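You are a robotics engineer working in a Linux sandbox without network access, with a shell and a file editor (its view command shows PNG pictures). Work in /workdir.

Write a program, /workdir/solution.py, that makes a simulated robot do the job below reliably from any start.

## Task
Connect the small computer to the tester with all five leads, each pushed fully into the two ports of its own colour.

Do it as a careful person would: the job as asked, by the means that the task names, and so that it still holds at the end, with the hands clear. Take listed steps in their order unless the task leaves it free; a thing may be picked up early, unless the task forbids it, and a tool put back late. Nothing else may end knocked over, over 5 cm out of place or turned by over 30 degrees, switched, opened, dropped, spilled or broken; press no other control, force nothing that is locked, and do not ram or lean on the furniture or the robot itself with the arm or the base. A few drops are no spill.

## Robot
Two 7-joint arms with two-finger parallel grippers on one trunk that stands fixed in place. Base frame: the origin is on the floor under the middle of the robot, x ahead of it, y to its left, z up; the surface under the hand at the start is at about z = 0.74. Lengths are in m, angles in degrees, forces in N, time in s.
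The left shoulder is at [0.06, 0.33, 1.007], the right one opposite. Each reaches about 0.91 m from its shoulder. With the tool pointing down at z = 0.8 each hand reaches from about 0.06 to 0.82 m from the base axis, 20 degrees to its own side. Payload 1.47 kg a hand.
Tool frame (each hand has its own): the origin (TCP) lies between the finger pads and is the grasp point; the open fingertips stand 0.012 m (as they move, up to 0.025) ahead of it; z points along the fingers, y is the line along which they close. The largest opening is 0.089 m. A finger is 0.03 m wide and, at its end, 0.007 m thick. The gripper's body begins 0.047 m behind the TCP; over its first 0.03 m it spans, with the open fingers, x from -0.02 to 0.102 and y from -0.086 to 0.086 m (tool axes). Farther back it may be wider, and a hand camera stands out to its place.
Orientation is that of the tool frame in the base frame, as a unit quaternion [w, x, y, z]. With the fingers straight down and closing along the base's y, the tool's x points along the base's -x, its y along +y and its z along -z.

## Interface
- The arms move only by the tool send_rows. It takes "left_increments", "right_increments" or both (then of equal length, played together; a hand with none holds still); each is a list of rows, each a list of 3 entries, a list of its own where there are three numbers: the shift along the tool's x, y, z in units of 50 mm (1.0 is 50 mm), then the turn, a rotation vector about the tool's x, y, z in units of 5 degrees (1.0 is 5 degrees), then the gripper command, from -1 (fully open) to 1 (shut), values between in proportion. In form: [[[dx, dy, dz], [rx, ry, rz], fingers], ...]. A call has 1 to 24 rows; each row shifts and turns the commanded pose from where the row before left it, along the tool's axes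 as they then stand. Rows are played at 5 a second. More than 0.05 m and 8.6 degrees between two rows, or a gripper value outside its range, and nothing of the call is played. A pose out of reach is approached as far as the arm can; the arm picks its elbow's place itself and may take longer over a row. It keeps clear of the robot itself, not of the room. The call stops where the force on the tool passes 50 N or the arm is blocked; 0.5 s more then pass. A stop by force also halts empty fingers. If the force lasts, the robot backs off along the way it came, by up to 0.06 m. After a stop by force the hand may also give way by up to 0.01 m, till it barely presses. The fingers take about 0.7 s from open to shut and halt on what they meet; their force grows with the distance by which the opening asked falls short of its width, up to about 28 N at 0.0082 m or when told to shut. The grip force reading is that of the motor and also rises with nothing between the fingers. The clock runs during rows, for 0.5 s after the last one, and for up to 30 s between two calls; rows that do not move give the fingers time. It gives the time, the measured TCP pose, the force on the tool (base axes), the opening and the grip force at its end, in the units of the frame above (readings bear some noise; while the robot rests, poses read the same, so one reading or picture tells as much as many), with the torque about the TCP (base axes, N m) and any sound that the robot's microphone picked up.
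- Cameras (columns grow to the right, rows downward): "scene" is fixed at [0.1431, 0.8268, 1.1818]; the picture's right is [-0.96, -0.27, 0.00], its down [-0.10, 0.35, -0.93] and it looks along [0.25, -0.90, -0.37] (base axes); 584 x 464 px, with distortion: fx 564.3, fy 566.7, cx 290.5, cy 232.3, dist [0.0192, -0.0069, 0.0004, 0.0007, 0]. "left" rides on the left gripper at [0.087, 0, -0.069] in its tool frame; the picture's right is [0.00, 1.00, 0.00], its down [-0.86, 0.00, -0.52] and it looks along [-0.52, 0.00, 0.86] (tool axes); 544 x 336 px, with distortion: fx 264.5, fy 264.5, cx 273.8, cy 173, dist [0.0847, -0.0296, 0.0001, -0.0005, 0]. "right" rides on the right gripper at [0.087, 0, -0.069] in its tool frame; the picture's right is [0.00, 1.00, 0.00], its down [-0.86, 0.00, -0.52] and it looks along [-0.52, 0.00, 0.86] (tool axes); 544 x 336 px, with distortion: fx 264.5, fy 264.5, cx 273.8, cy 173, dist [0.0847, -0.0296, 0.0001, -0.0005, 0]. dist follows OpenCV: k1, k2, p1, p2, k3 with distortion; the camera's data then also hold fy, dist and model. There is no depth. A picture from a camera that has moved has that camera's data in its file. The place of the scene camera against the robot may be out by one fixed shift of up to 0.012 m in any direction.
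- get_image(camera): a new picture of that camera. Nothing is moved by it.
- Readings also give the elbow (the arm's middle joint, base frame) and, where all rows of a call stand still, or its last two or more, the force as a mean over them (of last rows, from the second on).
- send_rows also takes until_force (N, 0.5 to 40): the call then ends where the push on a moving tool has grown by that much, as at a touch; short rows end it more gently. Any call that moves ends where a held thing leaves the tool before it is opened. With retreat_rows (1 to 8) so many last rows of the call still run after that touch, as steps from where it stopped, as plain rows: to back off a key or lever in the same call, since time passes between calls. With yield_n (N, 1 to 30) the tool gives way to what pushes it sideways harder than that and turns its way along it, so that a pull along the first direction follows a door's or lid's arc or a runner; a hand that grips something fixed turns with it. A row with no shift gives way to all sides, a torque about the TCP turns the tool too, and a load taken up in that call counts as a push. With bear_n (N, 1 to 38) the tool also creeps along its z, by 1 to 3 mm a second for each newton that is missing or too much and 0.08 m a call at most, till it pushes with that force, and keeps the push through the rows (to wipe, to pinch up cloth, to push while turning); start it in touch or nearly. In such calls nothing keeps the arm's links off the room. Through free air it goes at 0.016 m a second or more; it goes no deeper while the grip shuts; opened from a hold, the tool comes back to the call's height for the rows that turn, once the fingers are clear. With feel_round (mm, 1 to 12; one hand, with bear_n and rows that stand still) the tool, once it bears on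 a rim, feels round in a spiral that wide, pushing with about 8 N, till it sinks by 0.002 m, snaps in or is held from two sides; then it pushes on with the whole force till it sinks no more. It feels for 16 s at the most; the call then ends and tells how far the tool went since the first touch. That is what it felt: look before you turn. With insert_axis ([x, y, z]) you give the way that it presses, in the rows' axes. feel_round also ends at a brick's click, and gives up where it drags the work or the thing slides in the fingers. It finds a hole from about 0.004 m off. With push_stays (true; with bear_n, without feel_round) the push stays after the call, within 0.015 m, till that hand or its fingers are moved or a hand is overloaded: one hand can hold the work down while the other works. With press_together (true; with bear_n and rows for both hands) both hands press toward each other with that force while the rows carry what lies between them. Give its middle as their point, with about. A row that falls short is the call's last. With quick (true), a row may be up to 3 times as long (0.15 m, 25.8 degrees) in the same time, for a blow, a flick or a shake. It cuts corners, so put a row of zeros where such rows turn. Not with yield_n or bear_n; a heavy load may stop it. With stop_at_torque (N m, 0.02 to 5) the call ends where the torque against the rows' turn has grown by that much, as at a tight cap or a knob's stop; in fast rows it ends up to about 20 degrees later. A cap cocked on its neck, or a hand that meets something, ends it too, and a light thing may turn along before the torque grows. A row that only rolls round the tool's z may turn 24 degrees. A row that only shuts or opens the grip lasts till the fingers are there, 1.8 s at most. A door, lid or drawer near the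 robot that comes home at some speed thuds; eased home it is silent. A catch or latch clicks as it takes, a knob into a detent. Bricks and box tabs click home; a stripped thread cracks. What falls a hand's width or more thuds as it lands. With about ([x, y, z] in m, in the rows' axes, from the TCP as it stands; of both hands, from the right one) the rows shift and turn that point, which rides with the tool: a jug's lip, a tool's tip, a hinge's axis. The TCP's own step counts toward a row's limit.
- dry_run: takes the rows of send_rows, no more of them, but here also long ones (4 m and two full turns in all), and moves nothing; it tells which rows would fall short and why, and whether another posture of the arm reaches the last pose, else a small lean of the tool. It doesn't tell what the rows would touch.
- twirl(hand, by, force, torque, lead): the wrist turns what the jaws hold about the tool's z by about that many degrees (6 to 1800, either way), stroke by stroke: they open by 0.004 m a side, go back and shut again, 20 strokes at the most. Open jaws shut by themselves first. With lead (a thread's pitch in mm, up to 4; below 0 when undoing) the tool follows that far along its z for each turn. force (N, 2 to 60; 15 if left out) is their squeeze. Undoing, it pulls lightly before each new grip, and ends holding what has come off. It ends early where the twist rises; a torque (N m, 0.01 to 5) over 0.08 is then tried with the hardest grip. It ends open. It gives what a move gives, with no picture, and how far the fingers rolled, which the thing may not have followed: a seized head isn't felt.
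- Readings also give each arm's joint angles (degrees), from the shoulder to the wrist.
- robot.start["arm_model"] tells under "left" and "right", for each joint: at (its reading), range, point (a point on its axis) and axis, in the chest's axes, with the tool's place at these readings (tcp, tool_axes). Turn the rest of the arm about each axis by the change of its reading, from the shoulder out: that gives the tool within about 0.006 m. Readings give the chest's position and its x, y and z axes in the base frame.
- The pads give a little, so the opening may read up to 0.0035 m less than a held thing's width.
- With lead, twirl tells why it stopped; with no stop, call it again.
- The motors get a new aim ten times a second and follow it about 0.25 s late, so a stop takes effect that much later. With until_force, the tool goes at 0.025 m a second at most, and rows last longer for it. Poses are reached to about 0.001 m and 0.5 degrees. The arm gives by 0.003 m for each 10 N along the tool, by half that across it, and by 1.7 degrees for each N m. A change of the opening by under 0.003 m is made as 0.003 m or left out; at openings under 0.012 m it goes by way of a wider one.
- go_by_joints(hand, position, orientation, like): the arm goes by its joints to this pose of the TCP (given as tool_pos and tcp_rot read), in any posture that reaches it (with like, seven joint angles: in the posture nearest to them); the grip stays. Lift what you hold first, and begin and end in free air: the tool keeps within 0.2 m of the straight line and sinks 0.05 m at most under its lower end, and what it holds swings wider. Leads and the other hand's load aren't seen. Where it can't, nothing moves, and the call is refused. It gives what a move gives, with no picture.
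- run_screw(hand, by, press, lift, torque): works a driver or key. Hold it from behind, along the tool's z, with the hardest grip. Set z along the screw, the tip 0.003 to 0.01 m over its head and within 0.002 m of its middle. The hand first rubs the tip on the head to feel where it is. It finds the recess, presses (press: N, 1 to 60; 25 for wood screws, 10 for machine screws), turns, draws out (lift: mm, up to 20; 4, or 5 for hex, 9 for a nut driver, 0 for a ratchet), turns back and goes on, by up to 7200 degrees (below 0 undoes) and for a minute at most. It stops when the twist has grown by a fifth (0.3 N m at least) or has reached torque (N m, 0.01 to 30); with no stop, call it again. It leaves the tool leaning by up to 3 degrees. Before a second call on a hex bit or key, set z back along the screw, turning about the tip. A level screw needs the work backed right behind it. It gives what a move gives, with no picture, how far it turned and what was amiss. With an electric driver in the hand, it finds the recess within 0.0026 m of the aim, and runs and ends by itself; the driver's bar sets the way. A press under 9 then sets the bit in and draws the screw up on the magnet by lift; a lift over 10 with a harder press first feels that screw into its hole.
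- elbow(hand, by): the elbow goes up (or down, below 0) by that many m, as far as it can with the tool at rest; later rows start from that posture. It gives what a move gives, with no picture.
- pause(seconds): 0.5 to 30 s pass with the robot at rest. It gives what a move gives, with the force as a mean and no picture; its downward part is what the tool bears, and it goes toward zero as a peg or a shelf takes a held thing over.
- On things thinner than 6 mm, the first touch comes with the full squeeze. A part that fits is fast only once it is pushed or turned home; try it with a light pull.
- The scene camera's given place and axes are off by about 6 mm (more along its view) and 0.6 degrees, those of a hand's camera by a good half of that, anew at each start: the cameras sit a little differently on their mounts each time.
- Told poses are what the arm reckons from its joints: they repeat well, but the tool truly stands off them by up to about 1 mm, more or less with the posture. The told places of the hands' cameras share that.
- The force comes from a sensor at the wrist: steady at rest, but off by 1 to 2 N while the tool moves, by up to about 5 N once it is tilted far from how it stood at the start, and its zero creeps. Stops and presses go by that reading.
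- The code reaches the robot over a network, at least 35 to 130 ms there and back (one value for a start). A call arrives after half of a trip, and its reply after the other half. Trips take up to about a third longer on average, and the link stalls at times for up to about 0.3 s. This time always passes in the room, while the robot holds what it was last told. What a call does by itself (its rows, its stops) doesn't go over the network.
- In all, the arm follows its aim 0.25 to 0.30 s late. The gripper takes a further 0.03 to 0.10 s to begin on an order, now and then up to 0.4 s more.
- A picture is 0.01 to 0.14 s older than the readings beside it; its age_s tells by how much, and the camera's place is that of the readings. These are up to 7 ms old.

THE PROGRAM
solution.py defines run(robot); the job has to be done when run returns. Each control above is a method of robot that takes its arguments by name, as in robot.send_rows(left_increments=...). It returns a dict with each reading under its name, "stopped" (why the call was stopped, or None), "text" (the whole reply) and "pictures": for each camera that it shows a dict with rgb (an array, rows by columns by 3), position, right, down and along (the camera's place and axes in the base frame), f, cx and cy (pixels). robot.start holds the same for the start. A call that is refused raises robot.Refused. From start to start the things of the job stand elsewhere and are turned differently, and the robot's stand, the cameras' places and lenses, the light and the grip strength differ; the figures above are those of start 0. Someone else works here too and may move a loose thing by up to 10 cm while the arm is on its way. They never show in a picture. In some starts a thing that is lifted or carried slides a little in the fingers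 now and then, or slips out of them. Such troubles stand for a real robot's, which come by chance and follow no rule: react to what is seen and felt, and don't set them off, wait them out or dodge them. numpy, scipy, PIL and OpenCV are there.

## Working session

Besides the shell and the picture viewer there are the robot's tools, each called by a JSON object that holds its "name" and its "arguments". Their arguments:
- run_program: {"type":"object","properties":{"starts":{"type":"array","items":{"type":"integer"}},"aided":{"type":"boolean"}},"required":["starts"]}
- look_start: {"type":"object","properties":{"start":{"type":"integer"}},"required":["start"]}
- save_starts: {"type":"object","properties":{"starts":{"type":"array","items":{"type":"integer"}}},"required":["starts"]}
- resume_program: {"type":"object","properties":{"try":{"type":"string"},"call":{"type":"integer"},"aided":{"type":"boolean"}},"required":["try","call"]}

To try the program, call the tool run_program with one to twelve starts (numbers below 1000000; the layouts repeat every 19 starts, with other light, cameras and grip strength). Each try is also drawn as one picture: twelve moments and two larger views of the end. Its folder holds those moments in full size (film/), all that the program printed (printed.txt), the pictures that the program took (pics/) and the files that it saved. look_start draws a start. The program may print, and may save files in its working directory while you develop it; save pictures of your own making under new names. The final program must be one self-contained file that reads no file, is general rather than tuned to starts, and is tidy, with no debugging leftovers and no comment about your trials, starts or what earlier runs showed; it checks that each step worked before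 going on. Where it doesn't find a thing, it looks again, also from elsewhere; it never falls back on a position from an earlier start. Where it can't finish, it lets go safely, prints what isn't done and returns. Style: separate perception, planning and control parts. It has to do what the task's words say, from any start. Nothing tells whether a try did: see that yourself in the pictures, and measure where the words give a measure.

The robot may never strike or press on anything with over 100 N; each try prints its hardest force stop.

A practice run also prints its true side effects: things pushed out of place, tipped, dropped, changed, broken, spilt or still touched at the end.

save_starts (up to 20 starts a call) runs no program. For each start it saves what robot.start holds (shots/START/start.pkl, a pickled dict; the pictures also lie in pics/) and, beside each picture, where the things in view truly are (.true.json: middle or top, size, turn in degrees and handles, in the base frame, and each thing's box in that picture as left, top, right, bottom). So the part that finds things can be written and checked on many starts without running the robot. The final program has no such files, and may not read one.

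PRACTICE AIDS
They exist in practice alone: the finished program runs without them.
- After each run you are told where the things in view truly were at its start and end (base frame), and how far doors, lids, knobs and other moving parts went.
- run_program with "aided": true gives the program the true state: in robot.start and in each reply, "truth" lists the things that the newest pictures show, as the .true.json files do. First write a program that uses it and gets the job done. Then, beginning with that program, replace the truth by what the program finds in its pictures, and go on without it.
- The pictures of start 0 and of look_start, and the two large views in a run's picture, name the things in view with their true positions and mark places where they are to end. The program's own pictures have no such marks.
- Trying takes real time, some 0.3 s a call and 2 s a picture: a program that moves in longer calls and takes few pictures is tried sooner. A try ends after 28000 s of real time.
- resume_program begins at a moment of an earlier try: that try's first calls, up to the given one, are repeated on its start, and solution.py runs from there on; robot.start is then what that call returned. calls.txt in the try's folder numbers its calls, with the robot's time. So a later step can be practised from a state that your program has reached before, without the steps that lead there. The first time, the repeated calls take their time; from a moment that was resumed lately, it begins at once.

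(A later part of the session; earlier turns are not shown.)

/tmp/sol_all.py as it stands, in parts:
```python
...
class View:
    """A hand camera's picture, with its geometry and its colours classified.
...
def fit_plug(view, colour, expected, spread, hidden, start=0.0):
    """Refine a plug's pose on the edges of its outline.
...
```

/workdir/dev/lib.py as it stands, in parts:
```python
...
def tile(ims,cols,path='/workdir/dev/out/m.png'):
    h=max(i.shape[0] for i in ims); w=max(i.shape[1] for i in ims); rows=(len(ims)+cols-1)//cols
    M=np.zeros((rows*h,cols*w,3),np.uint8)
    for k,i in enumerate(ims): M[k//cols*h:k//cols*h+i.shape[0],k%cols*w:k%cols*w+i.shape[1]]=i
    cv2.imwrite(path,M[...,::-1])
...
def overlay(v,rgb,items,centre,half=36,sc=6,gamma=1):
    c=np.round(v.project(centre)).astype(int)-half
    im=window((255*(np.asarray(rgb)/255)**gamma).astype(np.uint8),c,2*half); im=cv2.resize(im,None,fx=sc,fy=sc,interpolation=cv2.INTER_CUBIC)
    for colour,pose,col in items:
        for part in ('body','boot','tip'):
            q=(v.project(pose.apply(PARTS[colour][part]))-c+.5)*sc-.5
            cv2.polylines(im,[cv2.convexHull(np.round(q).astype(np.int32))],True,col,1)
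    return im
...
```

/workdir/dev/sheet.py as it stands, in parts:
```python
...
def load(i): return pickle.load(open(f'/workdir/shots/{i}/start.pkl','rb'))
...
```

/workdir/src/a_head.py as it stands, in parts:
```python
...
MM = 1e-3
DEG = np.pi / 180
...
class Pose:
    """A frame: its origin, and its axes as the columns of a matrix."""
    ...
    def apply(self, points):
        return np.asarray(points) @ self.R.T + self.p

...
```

{"name": "run_program", "arguments": {"starts": [3,5,9,11,13,15,17], "aided": true}}

```text
start 3: the program ran to its end; ended at 606 s after 201 calls; force stops 0; side effects: none; picture: runs/010_start3/film.png
truly, at the start (base frame, m): white keyboard lead middle [0.296, -0.154, 0.742]; white keyboard plug middle [0.263, 0.1, 0.745], turned 7.0 degrees; white keyboard plug middle [0.323, -0.409, 0.745], turned -173.0 degrees; blue video lead middle [0.286, -0.07, 0.743]; blue video plug middle [0.321, 0.172, 0.745], turned -8.0 degrees; blue video plug middle [0.248, -0.313, 0.745], turned 169.0 degrees; red power lead middle [0.3, 0.022, 0.745]; red power plug middle [0.274, 0.275, 0.746], turned 8.0 degrees; red power plug middle [0.287, -0.231, 0.746], turned 179.0 degrees; yellow network lead middle [0.443, 0.058, 0.743]; yellow network plug middle [0.495, 0.301, 0.747], turned -11.0 degrees; yellow network plug middle [0.366, -0.178, 0.747], turned 156.0 degrees; green sound lead middle [0.402, -0.015, 0.743]; green sound plug middle [0.403, 0.248, 0.745], turned 1.0 degrees; green sound plug middle [0.414, -0.276, 0.745], turned -180.0 degrees; tester middle [0.591, -0.224, 0.8], turned -91.0 degrees
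truly, at the end (base frame, m): white keyboard lead middle [0.362, -0.178, 0.751]; white keyboard plug middle [0.489, -0.012, 0.78], turned -88.0 degrees; white keyboard plug middle [0.444, -0.346, 0.746], turned -88.0 degrees; blue video lead middle [0.383, -0.034, 0.756]; blue video plug middle [0.466, 0.166, 0.747], turned -48.0 degrees; blue video plug middle [0.492, -0.181, 0.781], turned -91.0 degrees; red power lead middle [0.34, -0.029, 0.749]; red power plug middle [0.486, 0.117, 0.778], turned -91.0 degrees; red power plug middle [0.306, -0.252, 0.746], turned 145.0 degrees; yellow network lead middle [0.403, -0.046, 0.758]; yellow network plug middle [0.49, 0.075, 0.78], turned -94.0 degrees; yellow network plug middle [0.494, -0.224, 0.78], turned 89.0 degrees; green sound lead middle [0.403, -0.116, 0.756]; green sound plug middle [0.492, 0.031, 0.78], turned -91.0 degrees; green sound plug middle [0.49, -0.31, 0.78], turned -85.0 degrees; new board middle [0.375, 0.485, 0.759], turned -90.0 degrees
5] 0.122 0.93
left [487.68  72.35 779.62  -2.1 ] 0.08 0.93
l white t38 cl 0 short 0.0 Fz 0 w 16.0 | A 107 [-0.81 -0.62  0.23  0.07] F 0.4 B 57 [ 0.75  0.64 -0.57 -0.04] held [ 0.07  0.26  1.75 -0.02 -3.98 -0.13] 0.52 | 14N 18s [-6.64  0.38  0.72]  | 19N 10s [-2.86 -0.55  0.52]  | 25N 6s [ 7.44 -5.13  0.42] heard: snap
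l green t94 cl 0 short 0.0 Fz -0 w 10.4 | A 72 [ 5.73 -5.71 -0.12  2.71] F 0.5 B 44 [-0.16 -0.03 -0.14 -0.05] held [ 1.77 -0.03 -1.04 -0.01 -0.2  -0.  ] 0.72 | 14N 3s [-4.71  0.42 -0.05]  | 19N 17s [-4.31  1.48 -0.42]  | 25N 8s [ 6.8  -2.39 -1.46] heard: snap
l red t146 cl 0 short 0.0 Fz -0 w 11.6 | A 63 [ 5.83 -3.33 -0.3   1.3 ] F 0.3 B 38 [-0.24  0.48  0.06 -0.02] held [ 1.39  0.03 -1.6  -0.01 -2.46  0.1 ] 0.89 | 14N 12s [-3.89  0.04  0.36]  | 19N 17s [-1.25  4.55  0.8 ]  | 25N 17s [-0.13  7.61  0.6 ] 
l blue t216 cl 0 short 0.0 Fz 0 w 19.9 | A 91 [ 2.19  7.02 -0.19 -2.01] F 0.4 B 56 [-0.26  0.4   0.02 -0.06] held [ 3.02 -0.16 -2.44  0.14 -0.94  0.3 ] 0.75 | 14N 10s [-4.31  0.31  0.26]  | 19N 13s [-2.94  2.86  0.86]  | 25N 5s [-3.5   2.81  1.19] 
l yellow t266 cl 0 short 0.0 Fz 0 w 14.4 | A 52 [ 0.73  1.94 -0.09 -0.47] F 0.4 B 27 [-0.08  0.11 -0.41 -0.07] held [ 0.05 -0.14 -0.61  0.19  1.84  0.17] 0.61 | 14N 8s [-6.14 -0.    0.68]  | 19N 17s [-5.53  0.22  0.33]  | 25N 13s [-4.81  0.59  0.25] 
r yellow t333 cl 0 short 0.0 Fz 0 w 14.4 | A 69 [-0.16 -0.25 -0.65  0.  ] F 1.1 B 39 [ 0.3  -0.12 -0.01  0.01] held [ 2.62 -0.31 -0.79  0.23 -3.82  0.29] 0.62 | 14N 10s [-5.5   0.12  1.13]  | 19N 13s [-5.57  0.24  0.61]  | 25N 16s [-0.46 -0.78 -0.24] heard: snap
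r white t396 cl 0 short 0.0 Fz 0 w 16.3 | A 74 [ 0.19 -0.64 -0.87  0.2 ] F 0.4 B 44 [0.28 0.04 0.03 0.  ] held [ 0.69  0.54  0.82 -0.15 -3.39 -1.51] 0.40 | 14N 10s [-4.65 -0.34  0.58]  | 19N 13s [-4.75 -0.35  0.58]  | 25N 13s [-4.75 -0.35  0.58] 
lost green 0.41127151250839233
r green t468 cl 0 short 9.3 Fz 2 w 0.8 BAD GRIP
r green t484 cl 0 short 3.8 Fz 2 w 8.4 BAD GRIP
r green t507 cl 0 short 0.0 Fz -0 w 10.4 | A 86 [-0.67 -0.66 -0.43  0.12] F 0.5 B 37 [ 0.21  0.39  0.08 -0.19] held [ 5.27 -0.03  2.68 -0.   -4.75  0.04] 0.56 | 14N 3s [-11.87   0.34   0.39]  | 19N 17s [-10.83  -0.84   0.74]  | 25N 17s [-9.87  0.01  0.69] 
r blue t570 cl 6 short 0.0 Fz 0 w 19.9 | A 75 [ 0.73 -0.67 -0.39  0.59] F 0.5 B 42 [-0.16  0.4   0.15 -0.27] held [ 3.81 -0.08 -2.45  0.13  0.54  0.02] 0.64 | 14N 11s [-4.41 -0.25  0.1 ]  | 19N 9s [-0.73 -0.06  0.07] heard: snap
606.1 [['green', 'white'], ['blue', 'yellow']]

start 5: the program ran to its end; ended at 644 s after 205 calls; force stops 1, the hardest at 50 N; side effects: none; picture: runs/010_start5/film.png
truly, at the start (base frame, m): white keyboard lead middle [0.325, -0.136, 0.742]; white keyboard plug middle [0.305, 0.123, 0.745], turned 4.0 degrees; white keyboard plug middle [0.343, -0.395, 0.745], turned -176.0 degrees; blue video lead middle [0.294, 0.022, 0.742]; blue video plug middle [0.306, 0.269, 0.745], turned -3.0 degrees; blue video plug middle [0.282, -0.225, 0.745], turned 177.0 degrees; red power lead middle [0.415, -0.104, 0.742]; red power plug middle [0.38, 0.154, 0.746], turned 8.0 degrees; red power plug middle [0.451, -0.361, 0.746], turned -172.0 degrees; yellow network lead middle [0.417, 0.018, 0.743]; yellow network plug middle [0.378, 0.264, 0.747], turned 9.0 degrees; yellow network plug middle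 [0.454, -0.229, 0.747], turned -175.0 degrees; green sound lead middle [0.456, -0.027, 0.742]; green sound plug middle [0.443, 0.235, 0.745], turned 3.0 degrees; green sound plug middle [0.467, -0.289, 0.745], turned 177.0 degrees; tester middle [0.621, -0.22, 0.8], turned -91.0 degrees
truly, at the end (base frame, m): white keyboard lead middle [0.42, -0.094, 0.754]; white keyboard plug middle [0.54, 0.009, 0.78], turned -87.0 degrees; white keyboard plug middle [0.534, -0.26, 0.745], turned -127.0 degrees; blue video lead middle [0.441, -0.007, 0.76]; blue video plug middle [0.524, 0.178, 0.78], turned -79.0 degrees; blue video plug middle [0.54, -0.177, 0.78], turned -92.0 degrees; red power lead middle [0.439, -0.05, 0.758]; red power plug middle [0.537, -0.136, 0.78], turned -85.0 degrees; yellow network lead middle [0.435, -0.062, 0.756]; yellow network plug middle [0.53, 0.095, 0.779], turned -88.0 degrees; yellow network plug middle [0.539, -0.22, 0.78], turned -92.0 degrees; green sound lead middle [0.448, -0.108, 0.756]; green sound plug middle [0.539, 0.052, 0.78], turned -86.0 degrees; green sound plug middle [0.54, -0.306, 0.78], turned -90.0 degrees; new board middle [0.425, 0.485, 0.759], turned -90.0 degrees; pink foam pad middle [0.425, 0.485, 0.743], turned -90.0 degrees
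  | 19N 17s [-5.37  0.87  0.14]  | 25N 17s [-4.94  0.87 -0.2 ] 
setback the left arm fell short (out of reach)
l red t105 cl 0 short 0.0 Fz -0 w 11.7 | A 69 [ 1.25  1.28 -0.72 -0.18] F 0.4 B 42 [ 0.03 -0.13 -0.02 -0.11] held [ 0.83  0.37  0.06  0.03 -5.78 -0.08] 0.68 | 14N 8s [-5.81 -0.07  1.23]  | 19N 17s [-2.87  4.64  1.87]  | 25N 17s [-3.02  6.43  2.42] 
setback the left arm fell short (out of reach)
l blue t170 cl 0 short 0.0 Fz -0 w 20.1 | A 98 [ 0.16  6.05 -0.67 -1.59] F 0.4 B 53 [-0.09  0.09  0.14  0.  ] held [ 2.15 -0.03 -3.48 -0.06  0.02  0.3 ] 0.67 | 14N 17s [-2.48  1.19  0.54]  | 19N 14s [2.8  5.45 0.58]  | 25N 17s [ 6.53 11.06 -0.72] 
setback the left arm fell short (out of reach)
l white t241 cl 0 short 0.0 Fz -0 w 16.5 | A 82 [ 2.31 11.57 -0.33 -3.1 ] F 0.7 B 38 [-0.17 -0.52  0.04 -0.04] held [ 0.11 -0.12  1.88  0.06 -3.32  0.68] 0.58 | 14N 17s [-5.9   0.75  0.34]  | 19N 17s [-3.6  -1.44  0.34]  | 25N 6s [ 3.71 -3.89  0.32] heard: snap
l green t305 cl 0 short 0.0 Fz -1 w 10.5 | A 55 [ 3.19 -3.95 -0.34  1.74] F 0.9 B 28 [-0.36 -0.56  0.25 -0.02] held [-0.04  0.15 -0.88  0.01 -0.87  0.3 ] 0.60 | 14N 5s [-3.69  0.64  0.45]  | 19N 17s [-3.29  0.77  0.21]  | 25N 11s [0.93 1.25 0.2 ] heard: snap
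r blue t364 cl 0 short 0.0 Fz -1 w 20.1 | A 67 [-0.08 -0.01 -0.3  -0.08] F 1.0 B 42 [ 0.29 -0.19 -0.15 -0.04] held [ 3.21  0.23 -1.68  0.   -1.96 -0.22] 0.58 | 14N 13s [-5.09 -0.19  0.82]  | 19N 13s [-0.38  1.45  0.61]  | 25N 17s [0.66 1.84 0.65] 
r white t430 cl 0 short 0.0 Fz -1 w 15.9 | A 70 [ 3.18  0.83 -0.11 -0.86] F 1.0 B 34 [ 0.3   0.48 -0.11  0.09] held [ 0.42  0.06  0.84 -0.09 -2.88 -0.28] 0.50 | 14N 13s [-5.47 -0.1   1.54]  | 19N 12s [-4.58 -0.73  1.78]  | 25N 13s [ 9.53 -7.36  3.24] 
r red t492 cl 0 short 0.0 Fz -0 w 11.7 | A 100 [12.85 -7.72 -0.46  3.49] F 0.9 B 44 [ 0.98 -0.37 -0.12  0.01] held [ 0.01  0.07  0.12  0.   -1.93 -0.29] 0.68 | 14N 10s [-5.21  0.31  0.93]  | 19N 18s [-3.59  2.38  1.91]  | 25N 14s [1.71 5.16 1.68] 
r yellow t556 cl 162 short 4.2 Fz 2 w 14.4 | A 63 [ 2.81  4.92 -0.44 -1.95] F 0.6 B 37 [-0.18  0.06  0.02  0.04] held [ 3.29 -0.07 -1.2   0.11 -2.99  0.24] 0.63 | 14N 11s [-6.29  0.6   1.01]  | 19N 13s [-6.53  0.38  0.64]  | 25N 8s [-6.57  0.68  0.17] 
r green t610 cl 0 short -0.7 Fz 0 w 10.5 | A 80 [-0.21 -0.47 -0.26  0.01] F 0.9 B 28 [0.6  0.26 0.26 0.04] held [ 1.85  0.03 -1.77 -0.    0.76 -0.05] 0.86 | 14N 3s [-4.47  0.2   0.46]  | 19N 9s [-4.5   0.32  0.23]  | 25N 8s [-4.23  0.12 -0.68] 
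644.4 [['green', 'white'], []]

start 9: the program ran to its end; ended at 598 s after 188 calls; force stops 0; side effects: none; picture: runs/010_start9/film.png
truly, at the start (base frame, m): white keyboard lead middle [0.308, -0.061, 0.742]; white keyboard plug middle [0.326, 0.198, 0.745], turned -4.0 degrees; white keyboard plug middle [0.289, -0.32, 0.745], turned 176.0 degrees; blue video lead middle [0.338, -0.164, 0.742]; blue video plug middle [0.354, 0.083, 0.745], turned -4.0 degrees; blue video plug middle [0.323, -0.411, 0.745], turned 176.0 degrees; red power lead middle [0.41, -0.05, 0.742]; red power plug middle [0.424, 0.21, 0.746], turned -3.0 degrees; red power plug middle [0.399, -0.31, 0.746], turned 177.0 degrees; yellow network lead middle [0.435, -0.169, 0.743]; yellow network plug middle [0.421, 0.08, 0.747], turned 3.0 degrees; yellow network plug middle [0.445, -0.418, 0.747], turned -177.0 degrees; green sound lead middle [0.491, -0.109, 0.742]; green sound plug middle [0.469, 0.152, 0.745], turned 5.0 degrees; green sound plug middle [0.515, -0.37, 0.745], turned -175.0 degrees; small computer middle [0.64, 0.025, 0.779], turned -90.0 degrees
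truly, at the end (base frame, m): white keyboard lead middle [0.416, -0.165, 0.755]; white keyboard plug middle [0.542, -0.059, 0.78], turned -91.0 degrees; white keyboard plug middle [0.535, -0.301, 0.778], turned -91.0 degrees; blue video lead middle [0.445, -0.065, 0.754]; blue video plug middle [0.532, 0.14, 0.745], turned -55.0 degrees; blue video plug middle [0.535, -0.217, 0.78], turned -84.0 degrees; red power lead middle [0.442, -0.09, 0.748]; red power plug middle [0.542, 0.069, 0.78], turned -90.0 degrees; red power plug middle [0.531, -0.183, 0.746], turned -50.0 degrees; yellow network lead middle [0.427, -0.121, 0.757]; yellow network plug middle [0.541, 0.026, 0.78], turned -91.0 degrees; yellow network plug middle [0.536, -0.258, 0.779], turned -91.0 degrees; green sound lead middle [0.471, -0.11, 0.75]; green sound plug middle [0.539, -0.016, 0.78], turned -92.0 degrees; green sound plug middle [0.504, -0.349, 0.745], turned 176.0 degrees; new board middle [0.425, 0.435, 0.759], turned -90.0 degrees
right [ 544.14 -261.76  779.02    2.36] 0.122 0.93
left [550.2   25.4  779.28  -0.06] 0.08 0.94
l white t38 cl 0 short 0.0 Fz 0 w 16.1 | A 109 [-0.51 -0.19 -0.66 -0.11] F 0.2 B 54 [0.36 0.31 0.12 0.21] held [-0.89  0.23  1.48 -0.05 -3.05  0.11] 0.52 | 14N 11s [-5.43  0.77  1.46]  | 19N 17s [-4.79  1.52  0.69]  | 25N 5s [ 0.25 -0.08  0.59] heard: snap
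l red t94 cl 0 short 0.0 Fz 0 w 11.5 | A 72 [ 0.96 -0.34 -0.58  0.25] F 0.4 B 43 [ 0.29 -0.27 -0.16  0.11] held [ 0.68 -0.21 -0.43 -0.01 -2.28  0.17] 0.76 | 14N 17s [-4.8   3.24  0.47]  | 19N 17s [-3.58  2.75  0.33]  | 25N 7s [0.1  2.72 0.16] heard: snap
l blue t158 cl 0 short 0.0 Fz 0 w 20.1 | A 87 [ 0.66  2.27 -0.69 -0.83] F 0.4 B 51 [-0.55 -0.14 -0.03  0.14] held [ 3.74 -0.1  -2.98 -0.04 -0.67 -0.29] 0.77 | 14N 18s [-4.84  0.11  0.28]  | 19N 17s [-4.65  0.66  0.77]  | 25N 8s [-4.9   0.61  1.21] 
l green t224 cl 0 short 0.0 Fz 0 w 10.5 | A 66 [-0.09  0.31 -0.42 -0.01] F 0.4 B 32 [ 0.42 -0.21 -0.34 -0.01] held [ 1.63 -0.16 -1.53  0.01 -0.92  0.44] 0.71 | 14N 3s [-5.03  0.21  1.22]  | 19N 12s [-4.77  0.74  0.59]  | 25N 17s [-4.73  0.74 -0.58] 
l yellow t282 cl 116 short 2.5 Fz 2 w 14.3 | A 72 [-0.4   0.6  -0.65 -0.06] F 0.4 B 34 [ 0.03 -0.14 -0.09 -0.06] held [ 1.98  0.25 -0.55 -0.17 -1.32 -0.26] 0.62 | 14N 3s [-6.49 -0.15  0.43]  | 19N 17s [-5.26 -1.16  0.75]  | 25N 17s [-4.4  -0.82  0.22] 
r red t347 cl 0 short 0.0 Fz 0 w 11.5 | A 106 [ 0.17  0.15 -1.02 -0.02] F 0.5 B 55 [-0.1  -0.21 -0.33 -0.07] held [ 0.55  0.22 -0.96  0.01 -3.92  0.04] 0.73 | 14N 8s [-4.99  0.21  0.73]  | 19N 18s [-3.87  0.85  1.88]  | 25N 17s [-8.12 -3.69  4.05] 
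r blue t414 cl 0 short 0.0 Fz 0 w 20.1 | A 70 [-0.24  4.3  -0.32 -0.84] F 0.4 B 52 [ 2.07 -0.61 -0.97 -0.3 ] held [ 3.94 -0.06 -3.58 -0.09 -1.41 -0.54] 0.70 | 14N 18s [-5.06  0.21  0.94]  | 19N 17s [-4.46 -0.11  1.44]  | 25N 17s [-3.82 -0.77  1.58] 
r yellow t490 cl 0 short 0.0 Fz 0 w 14.3 | A 71 [ 0.07 -0.04 -1.23  0.02] F 0.5 B 42 [ 0.12 -0.04 -0.2  -0.08] held [-0.42  0.29  1.5   0.05 -5.94 -0.67] 0.52 | 14N 3s [-5.82  0.33  0.96]  | 19N 14s [-5.6   0.26  0.94]  | 25N 8s [-5.43  0.28  0.62] 
r white t536 cl 0 short 0.0 Fz 0 w 16.1 | A 73 [-0.23 -0.01 -1.19 -0.09] F 0.8 B 39 [ 0.95 -0.06  0.19  0.17] held [ 2.26 -0.12 -1.7  -0.04 -1.22 -0.36] 0.45 | 14N 12s [-5.28 -0.17  1.48]  | 19N 14s [-4.28 -0.4   2.07]  | 25N 8s [-4.72 -0.03  2.28] 
right nothing for ['green']
598.4 [['red', 'white'], []]

start 11: the program ran to its end; ended at 502 s after 181 calls; force stops 0; side effects: none; picture: runs/010_start11/film.png
truly, at the start (base frame, m): white keyboard lead middle [0.269, -0.126, 0.742]; white keyboard plug middle [0.241, 0.131, 0.745], turned 14.0 degrees; blue video lead middle [0.321, -0.126, 0.742]; blue video plug middle [0.328, 0.12, 0.745], turned 1.0 degrees; blue video plug middle [0.317, -0.374, 0.745], turned 178.0 degrees; red power lead middle [0.328, 0.041, 0.744]; red power plug middle [0.25, 0.284, 0.746], turned 13.0 degrees; red power plug middle [0.365, -0.21, 0.746], turned 178.0 degrees; yellow network lead middle [0.403, -0.008, 0.743]; yellow network plug middle [0.402, 0.242, 0.747], turned 0.0 degrees; yellow network plug middle [0.405, -0.257, 0.747], turned -180.0 degrees; green sound lead middle [0.445, -0.01, 0.742]; green sound plug middle [0.447, 0.252, 0.745], turned 0.0 degrees; green sound plug middle [0.445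, -0.272, 0.745], turned 180.0 degrees; tester middle [0.573, -0.219, 0.8], turned -88.0 degrees; small computer middle [0.566, 0.07, 0.779], turned -88.0 degrees
truly, at the end (base frame, m): white keyboard lead middle [0.355, -0.12, 0.759]; white keyboard plug middle [0.467, 0.001, 0.78], turned -92.0 degrees; white keyboard plug middle [0.488, -0.257, 0.781], turned -92.0 degrees; blue video lead middle [0.385, 0.001, 0.751]; blue video plug middle [0.477, 0.173, 0.78], turned -91.0 degrees; blue video plug middle [0.476, -0.195, 0.746], turned -113.0 degrees; red power lead middle [0.354, 0.015, 0.749]; red power plug middle [0.469, 0.131, 0.778], turned -95.0 degrees; yellow network lead middle [0.378, -0.05, 0.754]; yellow network plug middle [0.469, 0.088, 0.779], turned -94.0 degrees; yellow network plug middle [0.491, -0.214, 0.78], turned -92.0 degrees; green sound lead middle [0.407, -0.04, 0.753]; green sound plug middle [0.467, 0.045, 0.78], turned -94.0 degrees; green sound plug middle [0.436, -0.266, 0.745], turned 160.0 degrees; new board middle [0.375, 0.485, 0.759], turned -90.0 degrees; pink foam pad middle [0.375, 0.485, 0.743], turned -90.0 degrees
right [ 482.73 -220.69  779.48    1.86] 0.122 0.91
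left [476.73  66.46 779.61   2.26] 0.08 0.95
l white t35 cl 0 short 0.0 Fz -0 w 15.8 | A 106 [-0.4  -0.19  0.04 -0.05] F 0.4 B 52 [-0.29 -0.27 -0.15 -0.02] held [-1.37  0.21  2.27 -0.   -3.55  0.1 ] 0.47 | 14N 11s [-5.46  0.17 -0.23]  | 19N 8s [-0.29  0.48  0.1 ] heard: snap
l green t76 cl 0 short 0.0 Fz -0 w 10.6 | A 74 [ 0.27  0.09 -0.19  0.09] F 0.6 B 39 [-0.33 -0.26  0.3  -0.16] held [ 1.76 -0.05 -1.79  0.02 -0.67  0.36] 0.87 | 14N 3s [-2.86  0.5   0.64]  | 19N 8s [-2.83  1.48  0.28]  | 25N 7s [-3.05  2.25 -0.27] 
l yellow t115 cl 0 short 0.0 Fz -0 w 14.5 | A 61 [ 0.64  1.66 -0.07 -0.25] F 0.5 B 33 [ 0.12  0.02 -0.09 -0.06] held [ 2.41 -0.05 -1.08  0.02 -1.03 -0.37] 0.51 | 14N 7s [-4.73 -0.25  1.51]  | 19N 17s [-4.1   4.73  1.33]  | 25N 17s [-4.19  6.83  0.74] 
l red t179 cl 0 short 0.0 Fz 0 w 11.6 | A 68 [ 0.24  7.04 -0.39 -1.65] F 0.7 B 32 [-0.13 -0.2   0.02 -0.01] held [ 0.86 -0.26 -1.18 -0.01 -2.58 -0.04] 0.73 | 14N 17s [-3.49  1.46 -0.69]  | 19N 6s [-3.28  0.71 -0.88]  | 25N 16s [-1.95  5.15 -0.1 ] 
l blue t240 cl 76 short 2.3 Fz 2 w 20.5 | A 78 [ 1.85  5.26 -0.57 -1.62] F 0.6 B 43 [ 0.02  0.03 -0.16 -0.02] held [ 4.36 -0.19 -2.69  0.04  4.03 -0.64] 0.70 | 14N 10s [-2.62  3.38 -0.94]  | 19N 8s [ 5.19  6.92 -0.45] heard: snap
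r red t283 cl 0 short 0.0 Fz 0 w 11.6 | A 103 [ 0.07 -0.06 -0.49 -0.03] F 0.3 B 48 [ 0.64 -0.29 -0.24 -0.16] held [ 0.1  -0.02  0.31  0.02 -1.41 -0.37] 0.67 | 14N 3s [-5.13  0.41  0.42]  | 19N 14s [-3.64  1.87  1.28]  | 25N 12s [14.34 13.19  2.41] 
r blue t333 cl 0 short 0.0 Fz 0 w 20.1 | A 23 [10.68 -3.21  0.04 -5.42] F 0.5 B 17 [10.2   3.88 -0.19 -5.48] held [ 4.08 -0.12 -2.63  0.16 -0.44 -0.41] 0.76 | 14N 18s [ 4.35  1.25 -1.02]  | 19N 17s [ 3.97 -0.92  0.1 ]  | 25N 17s [ 3.95 -2.65  1.16] 
r yellow t407 cl 0 short 0.0 Fz 1 w 14.5 | A 60 [10.84 13.52 -0.04 -5.35] F 0.2 B 37 [ 0.16  0.27 -0.05 -0.16] held [ 4.49 -0.03 -2.15  0.06 -1.24  0.37] 0.59 | 14N 3s [-5.99  0.24  0.32]  | 19N 12s [-6.09  0.06  0.2 ]  | 25N 10s [-0.23 -1.52 -1.4 ] heard: snap
r white t453 cl 0 short 0.0 Fz 0 w 15.8 | A 75 [ 1.1  -1.83  0.07  0.85] F 0.1 B 40 [-0.07 -0.27  0.06 -0.12] held [ 2.82 -0.68 -1.77  0.11 -1.    0.68] 0.59 | 14N 4s [-5.14  0.21  0.52]  | 19N 14s [-1.1  -1.8   0.75]  | 25N 7s [ 3.28 -4.25  0.66] heard: snap
right nothing for ['green']
502.0 [['blue', 'white'], ['white', 'yellow']]

start 13: the program ran to its end; ended at 527 s after 177 calls; force stops 0; side effects: none; picture: runs/010_start13/film.png
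truly, at the start (base frame, m): white keyboard lead middle [0.304, 0.095, 0.742]; white keyboard plug middle [0.285, 0.354, 0.745], turned 4.0 degrees; white keyboard plug middle [0.324, -0.164, 0.745], turned -176.0 degrees; blue video lead middle [0.396, 0.066, 0.743]; blue video plug middle [0.409, 0.313, 0.745], turned -4.0 degrees; blue video plug middle [0.397, -0.182, 0.747], turned -177.0 degrees; red power lead middle [0.381, -0.022, 0.743]; red power plug middle [0.383, 0.231, 0.746], turned -13.0 degrees; red power plug middle [0.387, -0.278, 0.746], turned -180.0 degrees; yellow network lead middle [0.506, -0.115, 0.743]; yellow network plug middle [0.475, 0.133, 0.747], turned 5.0 degrees; yellow network plug middle [0.551, -0.36, 0.747], turned -168.0 degrees; green sound lead middle [0.447, -0.031, 0.742]; green sound plug middle [0.457, 0.231, 0.745], turned -2.0 degrees; green sound plug middle [0.439, -0.293, 0.745], turned 178.0 degrees; small computer middle [0.637, 0.123, 0.779], turned -90.0 degrees
truly, at the end (base frame, m): white keyboard lead middle [0.373, -0.02, 0.745]; white keyboard plug middle [0.483, 0.058, 0.745], turned -116.0 degrees; white keyboard plug middle [0.498, -0.183, 0.748], turned -115.0 degrees; blue video lead middle [0.423, 0.054, 0.752]; blue video plug middle [0.523, 0.222, 0.746], turned -65.0 degrees; blue video plug middle [0.525, -0.113, 0.779], turned -96.0 degrees; red power lead middle [0.434, -0.002, 0.751]; red power plug middle [0.532, 0.176, 0.746], turned -68.0 degrees; red power plug middle [0.529, -0.072, 0.78], turned -90.0 degrees; yellow network lead middle [0.461, -0.1, 0.743]; yellow network plug middle [0.428, 0.125, 0.747], turned -61.0 degrees; yellow network plug middle [0.536, -0.338,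 0.748], turned -170.0 degrees; green sound lead middle [0.446, -0.04, 0.748]; green sound plug middle [0.457, 0.218, 0.745], turned -1.0 degrees; green sound plug middle [0.519, -0.242, 0.78], turned -96.0 degrees; new board middle [0.425, 0.535, 0.759], turned -90.0 degrees
right [ 527.71 -159.51  780.2    -3.59] 0.122 0.93
left [546.9  123.11 779.33  -0.34] 0.08 0.89
l white t34 cl 0 short 0.0 Fz 0 w 16.0 | A 97 [ 0.03  0.15 -0.63  0.17] F 0.5 B 43 [-0.3  -0.25  0.5  -0.13] held [-1.    0.6   0.67  0.13 -1.29 -1.18] 0.43 | 14N 11s [-7.63 -1.01  3.03]  | 19N 15s [-6.97 -1.94  4.12]  | 25N 11s [-5.03 -4.24  6.  ] 
setback the left arm fell short (out of reach)
the left arm fell short (out of reach)
l red t112 cl 0 short 0.5 Fz 1 w 11.6 | A 84 [ 2.37 -3.03 -0.51  1.35] F 0.3 B 39 [ 0.27  0.23  0.12 -0.01] held [ 0.58  0.19 -0.11  0.   -3.47  0.17] 0.64 | 14N 10s [-4.38 -0.34  0.94]  | 19N 17s [-3.84  0.71  1.83]  | 25N 17s [-3.52  2.52  1.94] 
setback the left arm fell short (out of reach)
l blue t178 cl 0 short 0.0 Fz 0 w 20.0 | A 112 [ 1.34  1.87 -0.33 -0.72] F 0.8 B 48 [ 0.45  0.23  0.16 -0.08] held [ 1.14 -0.16 -1.77  0.12 -1.14  0.6 ] 0.67 | 14N 17s [-2.09  0.66  0.6 ]  | 19N 15s [-1.94  0.99  0.8 ]  | 25N 17s [-2.8   1.01  1.38] 
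lost green 0.6707426905632019
left nothing for ['green', 'yellow']
r red t286 cl 0 short 0.0 Fz 1 w 11.6 | A 91 [-8.02 15.83  0.32 -5.02] F 0.8 B 49 [ 0.48 -0.03 -0.15  0.07] held [ 0.65 -0.08 -0.12 -0.   -0.91  0.05] 0.77 | 14N 17s [ 1.4   4.37 -0.09]  | 19N 8s [2.82 5.12 0.12]  | 25N 8s [ 3.95  5.25 -0.2 ] 
r blue t344 cl 0 short 0.0 Fz 1 w 20.0 | A 68 [ 5.45  4.51 -0.07 -2.24] F 0.9 B 44 [0.02 0.11 0.12 0.13] held [ 4.17  0.03 -2.6  -0.09  0.02 -0.24] 0.53 | 14N 17s [-5.47  0.65  0.91]  | 19N 8s [-5.04  0.48  1.11]  | 25N 15s [-3.93  1.02  1.48] 
r white t406 cl 0 short 0.0 Fz 0 w 16.0 | A 67 [ 1.05  0.41  0.06 -0.23] F 0.6 B 33 [ 0.02  0.26 -0.03  0.04] held [ 1.12  0.28  0.91 -0.06 -3.51 -1.24] 0.36 | 14N 11s [-6.05  0.21  1.33]  | 19N 16s [-4.18 -1.81  1.89]  | 25N 17s [-4.53 -3.78  3.38] 
r green t473 cl 0 short 0.0 Fz 0 w 10.4 | A 85 [ 2.21 -3.99 -0.08  1.08] F 0.5 B 38 [-0.27  0.26  0.01 -0.11] held [ 0.92  0.16 -0.43  0.02  0.67  0.04] 0.63 | 14N 5s [-4.98  0.23  0.64]  | 19N 11s [ 1.55 -4.92 -0.45]  | 25N 12s [ 15.12 -13.73  -1.28] 
right nothing for ['yellow']
526.5 [[], []]

start 15: the program ran to its end; ended at 578 s after 179 calls; force stops 0; side effects: none; picture: runs/010_start15/film.png
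truly, at the start (base frame, m): white keyboard lead middle [0.469, -0.131, 0.743]; white keyboard plug middle [0.486, 0.127, 0.745], turned -10.0 degrees; white keyboard plug middle [0.46, -0.391, 0.745], turned 178.0 degrees; blue video lead middle [0.534, 0.018, 0.742]; blue video plug middle [0.56, 0.265, 0.745], turned -6.0 degrees; blue video plug middle [0.51, -0.228, 0.745], turned 175.0 degrees; red power lead middle [0.513, 0.005, 0.743]; red power plug middle [0.448, 0.255, 0.746], turned 11.0 degrees; red power plug middle [0.569, -0.246, 0.746], turned 180.0 degrees; yellow network lead middle [0.613, -0.157, 0.744]; yellow network plug middle [0.559, 0.084, 0.747], turned 21.0 degrees; yellow network plug middle [0.629, -0.405, 0.747], turned -178.0 degrees; green sound lead middle [0.607, 0.04, 0.742]; green sound plug middle [0.603, 0.301, 0.745], turned 1.0 degrees; green sound plug middle [0.615, -0.221, 0.745], turned -176.0 degrees; tester middle [0.767, -0.227, 0.8], turned -92.0 degrees
truly, at the end (base frame, m): white keyboard lead middle [0.542, -0.127, 0.753]; white keyboard plug middle [0.664, -0.008, 0.752], turned -86.0 degrees; white keyboard plug middle [0.672, -0.255, 0.78], turned -97.0 degrees; blue video lead middle [0.564, -0.008, 0.748]; blue video plug middle [0.662, 0.161, 0.745], turned -68.0 degrees; blue video plug middle [0.677, -0.169, 0.779], turned -97.0 degrees; red power lead middle [0.596, -0.031, 0.765]; red power plug middle [0.674, 0.113, 0.78], turned -90.0 degrees; red power plug middle [0.681, -0.128, 0.779], turned -141.0 degrees; yellow network lead middle [0.598, -0.113, 0.749]; yellow network plug middle [0.672, 0.07, 0.78], turned -91.0 degrees; yellow network plug middle [0.631, -0.356, 0.747], turned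 -169.0 degrees; green sound lead middle [0.616, 0.003, 0.764]; green sound plug middle [0.669, 0.027, 0.779], turned -88.0 degrees; green sound plug middle [0.579, -0.198, 0.747], turned 63.0 degrees; new board middle [0.575, 0.485, 0.759], turned -90.0 degrees
right [ 676.81 -224.62  779.86   -2.42] 0.122 0.92
left [673.86  57.81 779.33   2.2 ] 0.08 0.9
l green t39 cl 0 short 0.0 Fz 0 w 10.4 | A 81 [-0.06  0.09 -0.7   0.04] F 0.3 B 36 [ 0.27  0.18 -0.06 -0.01] held [ 2.56 -0.01 -1.82  0.01  0.36  0.32] 0.93 | 14N 3s [-5.09 -0.09  0.51]  | 19N 17s [-3.13 -0.99  0.8 ]  | 25N 17s [-3.72 -0.46  0.17] 
l red t100 cl 0 short 0.0 Fz 0 w 11.5 | A 77 [ 0.72 -0.81 -0.41  0.34] F 0.4 B 35 [ 0.03  0.05 -0.43 -0.02] held [ 1.09  0.1  -1.48  0.02 -2.82 -0.16] 0.80 | 14N 18s [-3.21  1.71  2.09]  | 19N 17s [-2.87  2.82  1.84]  | 25N 17s [-0.71  4.45  1.54] 
l white t174 cl 27 short 2.4 Fz 2 w 16.0 | A 100 [ 1.45  4.2  -1.09 -1.23] F 0.7 B 36 [0.4  0.35 0.02 0.06] held [-0.71 -0.12  1.84  0.04 -2.65  0.59] 0.44 | 14N 11s [-6.22 -0.42  1.09]  | 19N 17s [-4.83 -0.3   1.82]  | 25N 19s [-4.2  -1.69  1.77] 
the left arm fell short (out of reach)
the left arm fell short (out of reach)
l blue t248 cl 0 short 0.0 Fz 0 w 20.0 | A 97 [ 0.5  -1.71 -0.52  0.54] F 0.7 B 34 [ 0.54 -0.17 -0.2  -0.03] held [ 4.9  -0.03 -3.23  0.04 -0.24 -0.16] 0.75 | 14N 14s [-3.69  2.15  0.92]  | 19N 15s [-0.75  5.22  1.98]  | 25N 11s [ 6.03 10.16  3.33] 
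l yellow t318 cl 80 short 0.0 Fz 0 w 14.4 | A 53 [ 6.69 10.21 -0.78 -3.79] F 10.1 B 21 [ 0.25 -0.71  0.06  0.26] held [ 4.55  0.14 -3.62 -0.   -1.84  0.81] 0.65 | 14N 4s [-4.39 -0.65 -0.17]  | 19N 17s [-4.85 -0.4   0.19]  | 25N 17s [-4.81 -0.41 -0.56] 
setback the left arm fell short (out of reach)
r red t384 cl 6 short 0.0 Fz 4 w 11.5 | A 99 [-0.78 -0.03  0.26  0.26] F 0.6 B 52 [0.03 0.24 0.1  0.08] held [ 1.3   0.19 -1.23  0.02  1.82  0.04] 0.81 | 14N 13s [-2.92  0.21  0.14]  | 19N 16s [1.24 3.92 1.24]  | 25N 12s [13.89 12.55  1.89] 
r blue t448 cl 0 short 0.0 Fz 0 w 20.0 | A 72 [10.43 11.44 -0.07 -4.94] F 0.5 B 41 [-0.6   1.07  0.37 -0.16] held [ 3.66  0.   -2.97 -0.18  1.45  0.01] 0.58 | 14N 18s [-2.99  0.03 -0.36]  | 19N 17s [-5.31 -2.03 -0.39]  | 25N 17s [-4.98 -1.94 -0.8 ] 
r white t523 cl 0 short 0.0 Fz 0 w 16.0 | A 63 [-0.52 -2.93 -0.99  0.76] F 0.5 B 30 [-0.25  0.33 -0.18  0.15] held [ 2.58 -0.6  -1.82  0.19 -0.85  0.62] 0.51 | 14N 18s [-4.63  0.62  0.6 ]  | 19N 10s [-0.56  0.41  0.01] heard: snap
the right arm fell short (out of reach)
right nothing for ['yellow', 'green']
578.4 [[], ['white']]

start 17: the program ran to its end; ended at 488 s after 181 calls; force stops 0; side effects: none; picture: runs/010_start17/film.png
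truly, at the start (base frame, m): white keyboard lead middle [0.395, 0.004, 0.742]; white keyboard plug middle [0.43, -0.253, 0.745], turned -172.0 degrees; blue video lead middle [0.4, -0.185, 0.743]; blue video plug middle [0.408, 0.061, 0.746], turned -2.0 degrees; blue video plug middle [0.388, -0.431, 0.745], turned 177.0 degrees; red power lead middle [0.45, -0.142, 0.742]; red power plug middle [0.446, 0.117, 0.746], turned 1.0 degrees; red power plug middle [0.455, -0.402, 0.746], turned -179.0 degrees; yellow network lead middle [0.549, -0.037, 0.743]; yellow network plug middle [0.596, 0.209, 0.747], turned -5.0 degrees; yellow network plug middle [0.495, -0.28, 0.747], turned 169.0 degrees; green sound lead middle [0.559, -0.059, 0.743]; green sound plug middle [0.564, 0.202, 0.745], turned 2.0 degrees; green sound plug middle [0.55, -0.32, 0.745], turned 178.0 degrees; tester middle [0.669, -0.271, 0.8], turned -93.0 degrees; small computer middle [0.678, 0.003, 0.779], turned -88.0 degrees
truly, at the end (base frame, m): white keyboard lead middle [0.454, -0.162, 0.758]; white keyboard plug middle [0.582, -0.07, 0.78], turned -95.0 degrees; white keyboard plug middle [0.569, -0.307, 0.781], turned -93.0 degrees; blue video lead middle [0.472, -0.078, 0.754]; blue video plug middle [0.582, 0.1, 0.749], turned -54.0 degrees; blue video plug middle [0.574, -0.221, 0.78], turned -94.0 degrees; red power lead middle [0.469, -0.096, 0.757]; red power plug middle [0.583, 0.057, 0.78], turned -88.0 degrees; red power plug middle [0.571, -0.179, 0.78], turned -88.0 degrees; yellow network lead middle [0.519, -0.08, 0.747]; yellow network plug middle [0.589, 0.154, 0.747], turned -16.0 degrees; yellow network plug middle [0.569, -0.263, 0.779], turned -95.0 degrees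; green sound lead middle [0.534, -0.088, 0.752]; green sound plug middle [0.582, -0.027, 0.78], turned -94.0 degrees; green sound plug middle [0.535, -0.308, 0.745], turned -17.0 degrees; new board middle [0.475, 0.435, 0.759], turned -90.0 degrees
right [ 577.95 -266.29  779.03   -2.56] 0.122 0.88
left [587.74  -0.53 779.24   2.09] 0.08 0.94
l white t42 cl 0 short 0.0 Fz 0 w 16.0 | A 94 [-0.49 -0.07 -0.14 -0.19] F 0.1 B 51 [ 0.27  0.15 -0.36  0.24] held [-0.05 -0.23  1.72  0.12 -3.38  0.36] 0.51 | 14N 8s [-1.83  0.47  0.46] heard: snap
l red t74 cl 0 short 0.0 Fz -0 w 11.6 | A 69 [ 0.45 -0.23 -0.57 -0.1 ] F 0.2 B 40 [ 0.18 -0.   -0.47 -0.02] held [ 0.67  0.13 -0.62  0.01 -3.79 -0.05] 0.68 | 14N 3s [-4.86  0.4   1.27]  | 19N 17s [-1.22  6.04  1.66]  | 25N 17s [-1.42  7.12  1.92] 
l blue t136 cl 84 short 2.2 Fz 2 w 20.4 | A 99 [ 1.77  6.8  -0.86 -1.99] F 0.1 B 64 [ 0.25  0.22 -0.05  0.03] held [ 4.17 -0.12 -2.08  0.18  0.95 -0.18] 0.67 | 14N 11s [-3.41  3.64  0.56]  | 19N 12s [-1.01  4.33  1.91]  | 25N 12s [2.33 8.65 3.55] 
l green t193 cl 0 short 0.0 Fz 0 w 10.4 | A 69 [ 4.31  8.9  -0.36 -3.06] F 0.4 B 34 [ 0.38 -0.13 -0.24  0.01] held [ 0.36 -0.04 -0.96 -0.01 -0.45  0.28] 0.66 | 14N 3s [-4.84  0.06  0.8 ]  | 19N 17s [-4.57  1.04  0.91]  | 25N 17s [-3.06 -0.86  0.72] 
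left nothing for ['yellow']
r red t267 cl 0 short 0.0 Fz 0 w 11.6 | A 104 [-0.72 -0.33 -0.76  0.14] F 0.2 B 43 [ 0.7  -0.25 -0.16 -0.11] held [ 1.34  0.08 -0.44  0.02 -1.15 -0.45] 0.61 | 14N 11s [-4.98  0.49  0.77]  | 19N 17s [-3.77  2.09  1.8 ]  | 25N 17s [-3.76  2.42  1.83] 
r blue t334 cl 0 short 0.0 Fz 0 w 20.1 | A 83 [ 1.24  2.05 -1.19 -0.89] F 0.1 B 41 [-1.47  0.88  0.79  0.35] held [ 4.75  0.04 -3.42 -0.1   0.42 -0.12] 0.66 | 14N 18s [-3.09 -0.04  0.36]  | 19N 18s [ 0.56 -0.41 -0.1 ] heard: snap
r yellow t391 cl 0 short 0.0 Fz 0 w 14.5 | A 68 [ 1.4  -0.7  -1.03 -0.21] F 0.6 B 30 [ 0.1  -0.19 -0.16  0.16] held [ 3.56  0.03 -2.13  0.13 -3.05  0.09] 0.57 | 14N 3s [-5.79  0.58  1.01]  | 19N 16s [-5.47  0.78  1.14]  | 25N 8s [-4.8   1.19  0.62] 
r white t442 cl 128 short 0.0 Fz 4 w 16.0 | A 67 [-0.16  0.05 -0.69 -0.19] F 0.5 B 33 [ 1.04  0.61 -0.47 -0.02] held [ 0.14 -0.27  0.09  0.11 -3.61 -0.33] 0.50 | 14N 17s [-3.34  0.43  1.17]  | 19N 4s [-0.82  0.11  1.2 ] heard: snap
right nothing for ['green']
488.3 [['white'], ['blue', 'white']]
```

```bash
cd /workdir/dev && cat > h1.py <<'EOF'
from lib import *
ims=[]
for st in (11,17):
    L=pickle.load(open(f'../runs/010_start{st}/log.pkl','rb')); S=[e for e in L if e['tag']=='state'][0]
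    seen=set()
    for e in L:
        if e['tag'].startswith('B ') and e['tag'] not in seen:
            seen.add(e['tag']); col=e['tag'][2:]; v=View(e['picture'],S['mounts'][e['cam']=='right'],0.012); held=Pose(*e['held'])
            P=v.tool@held
            ch,ag=fit_plug(v,col,P,np.array([2*MM,.3*MM,1.5*MM,.5*DEG,4*DEG,1*DEG]),np.zeros(v.shape,np.uint8))
            ims.append(overlay(v,e['picture']['rgb'],[(col,P,(255,0,255))],P.apply([-.016,0,0]),half=52,sc=3,gamma=.7))
tile(ims,5)
e=[e for e in L if e['tag'][:2] in('A ','B ')]
tile([x['picture']['rgb'] for x in e[4:8]+e[12:14]],2,'/workdir/dev/out/m2.png')
EOF
python h1.py
```

```text
(no output)
```

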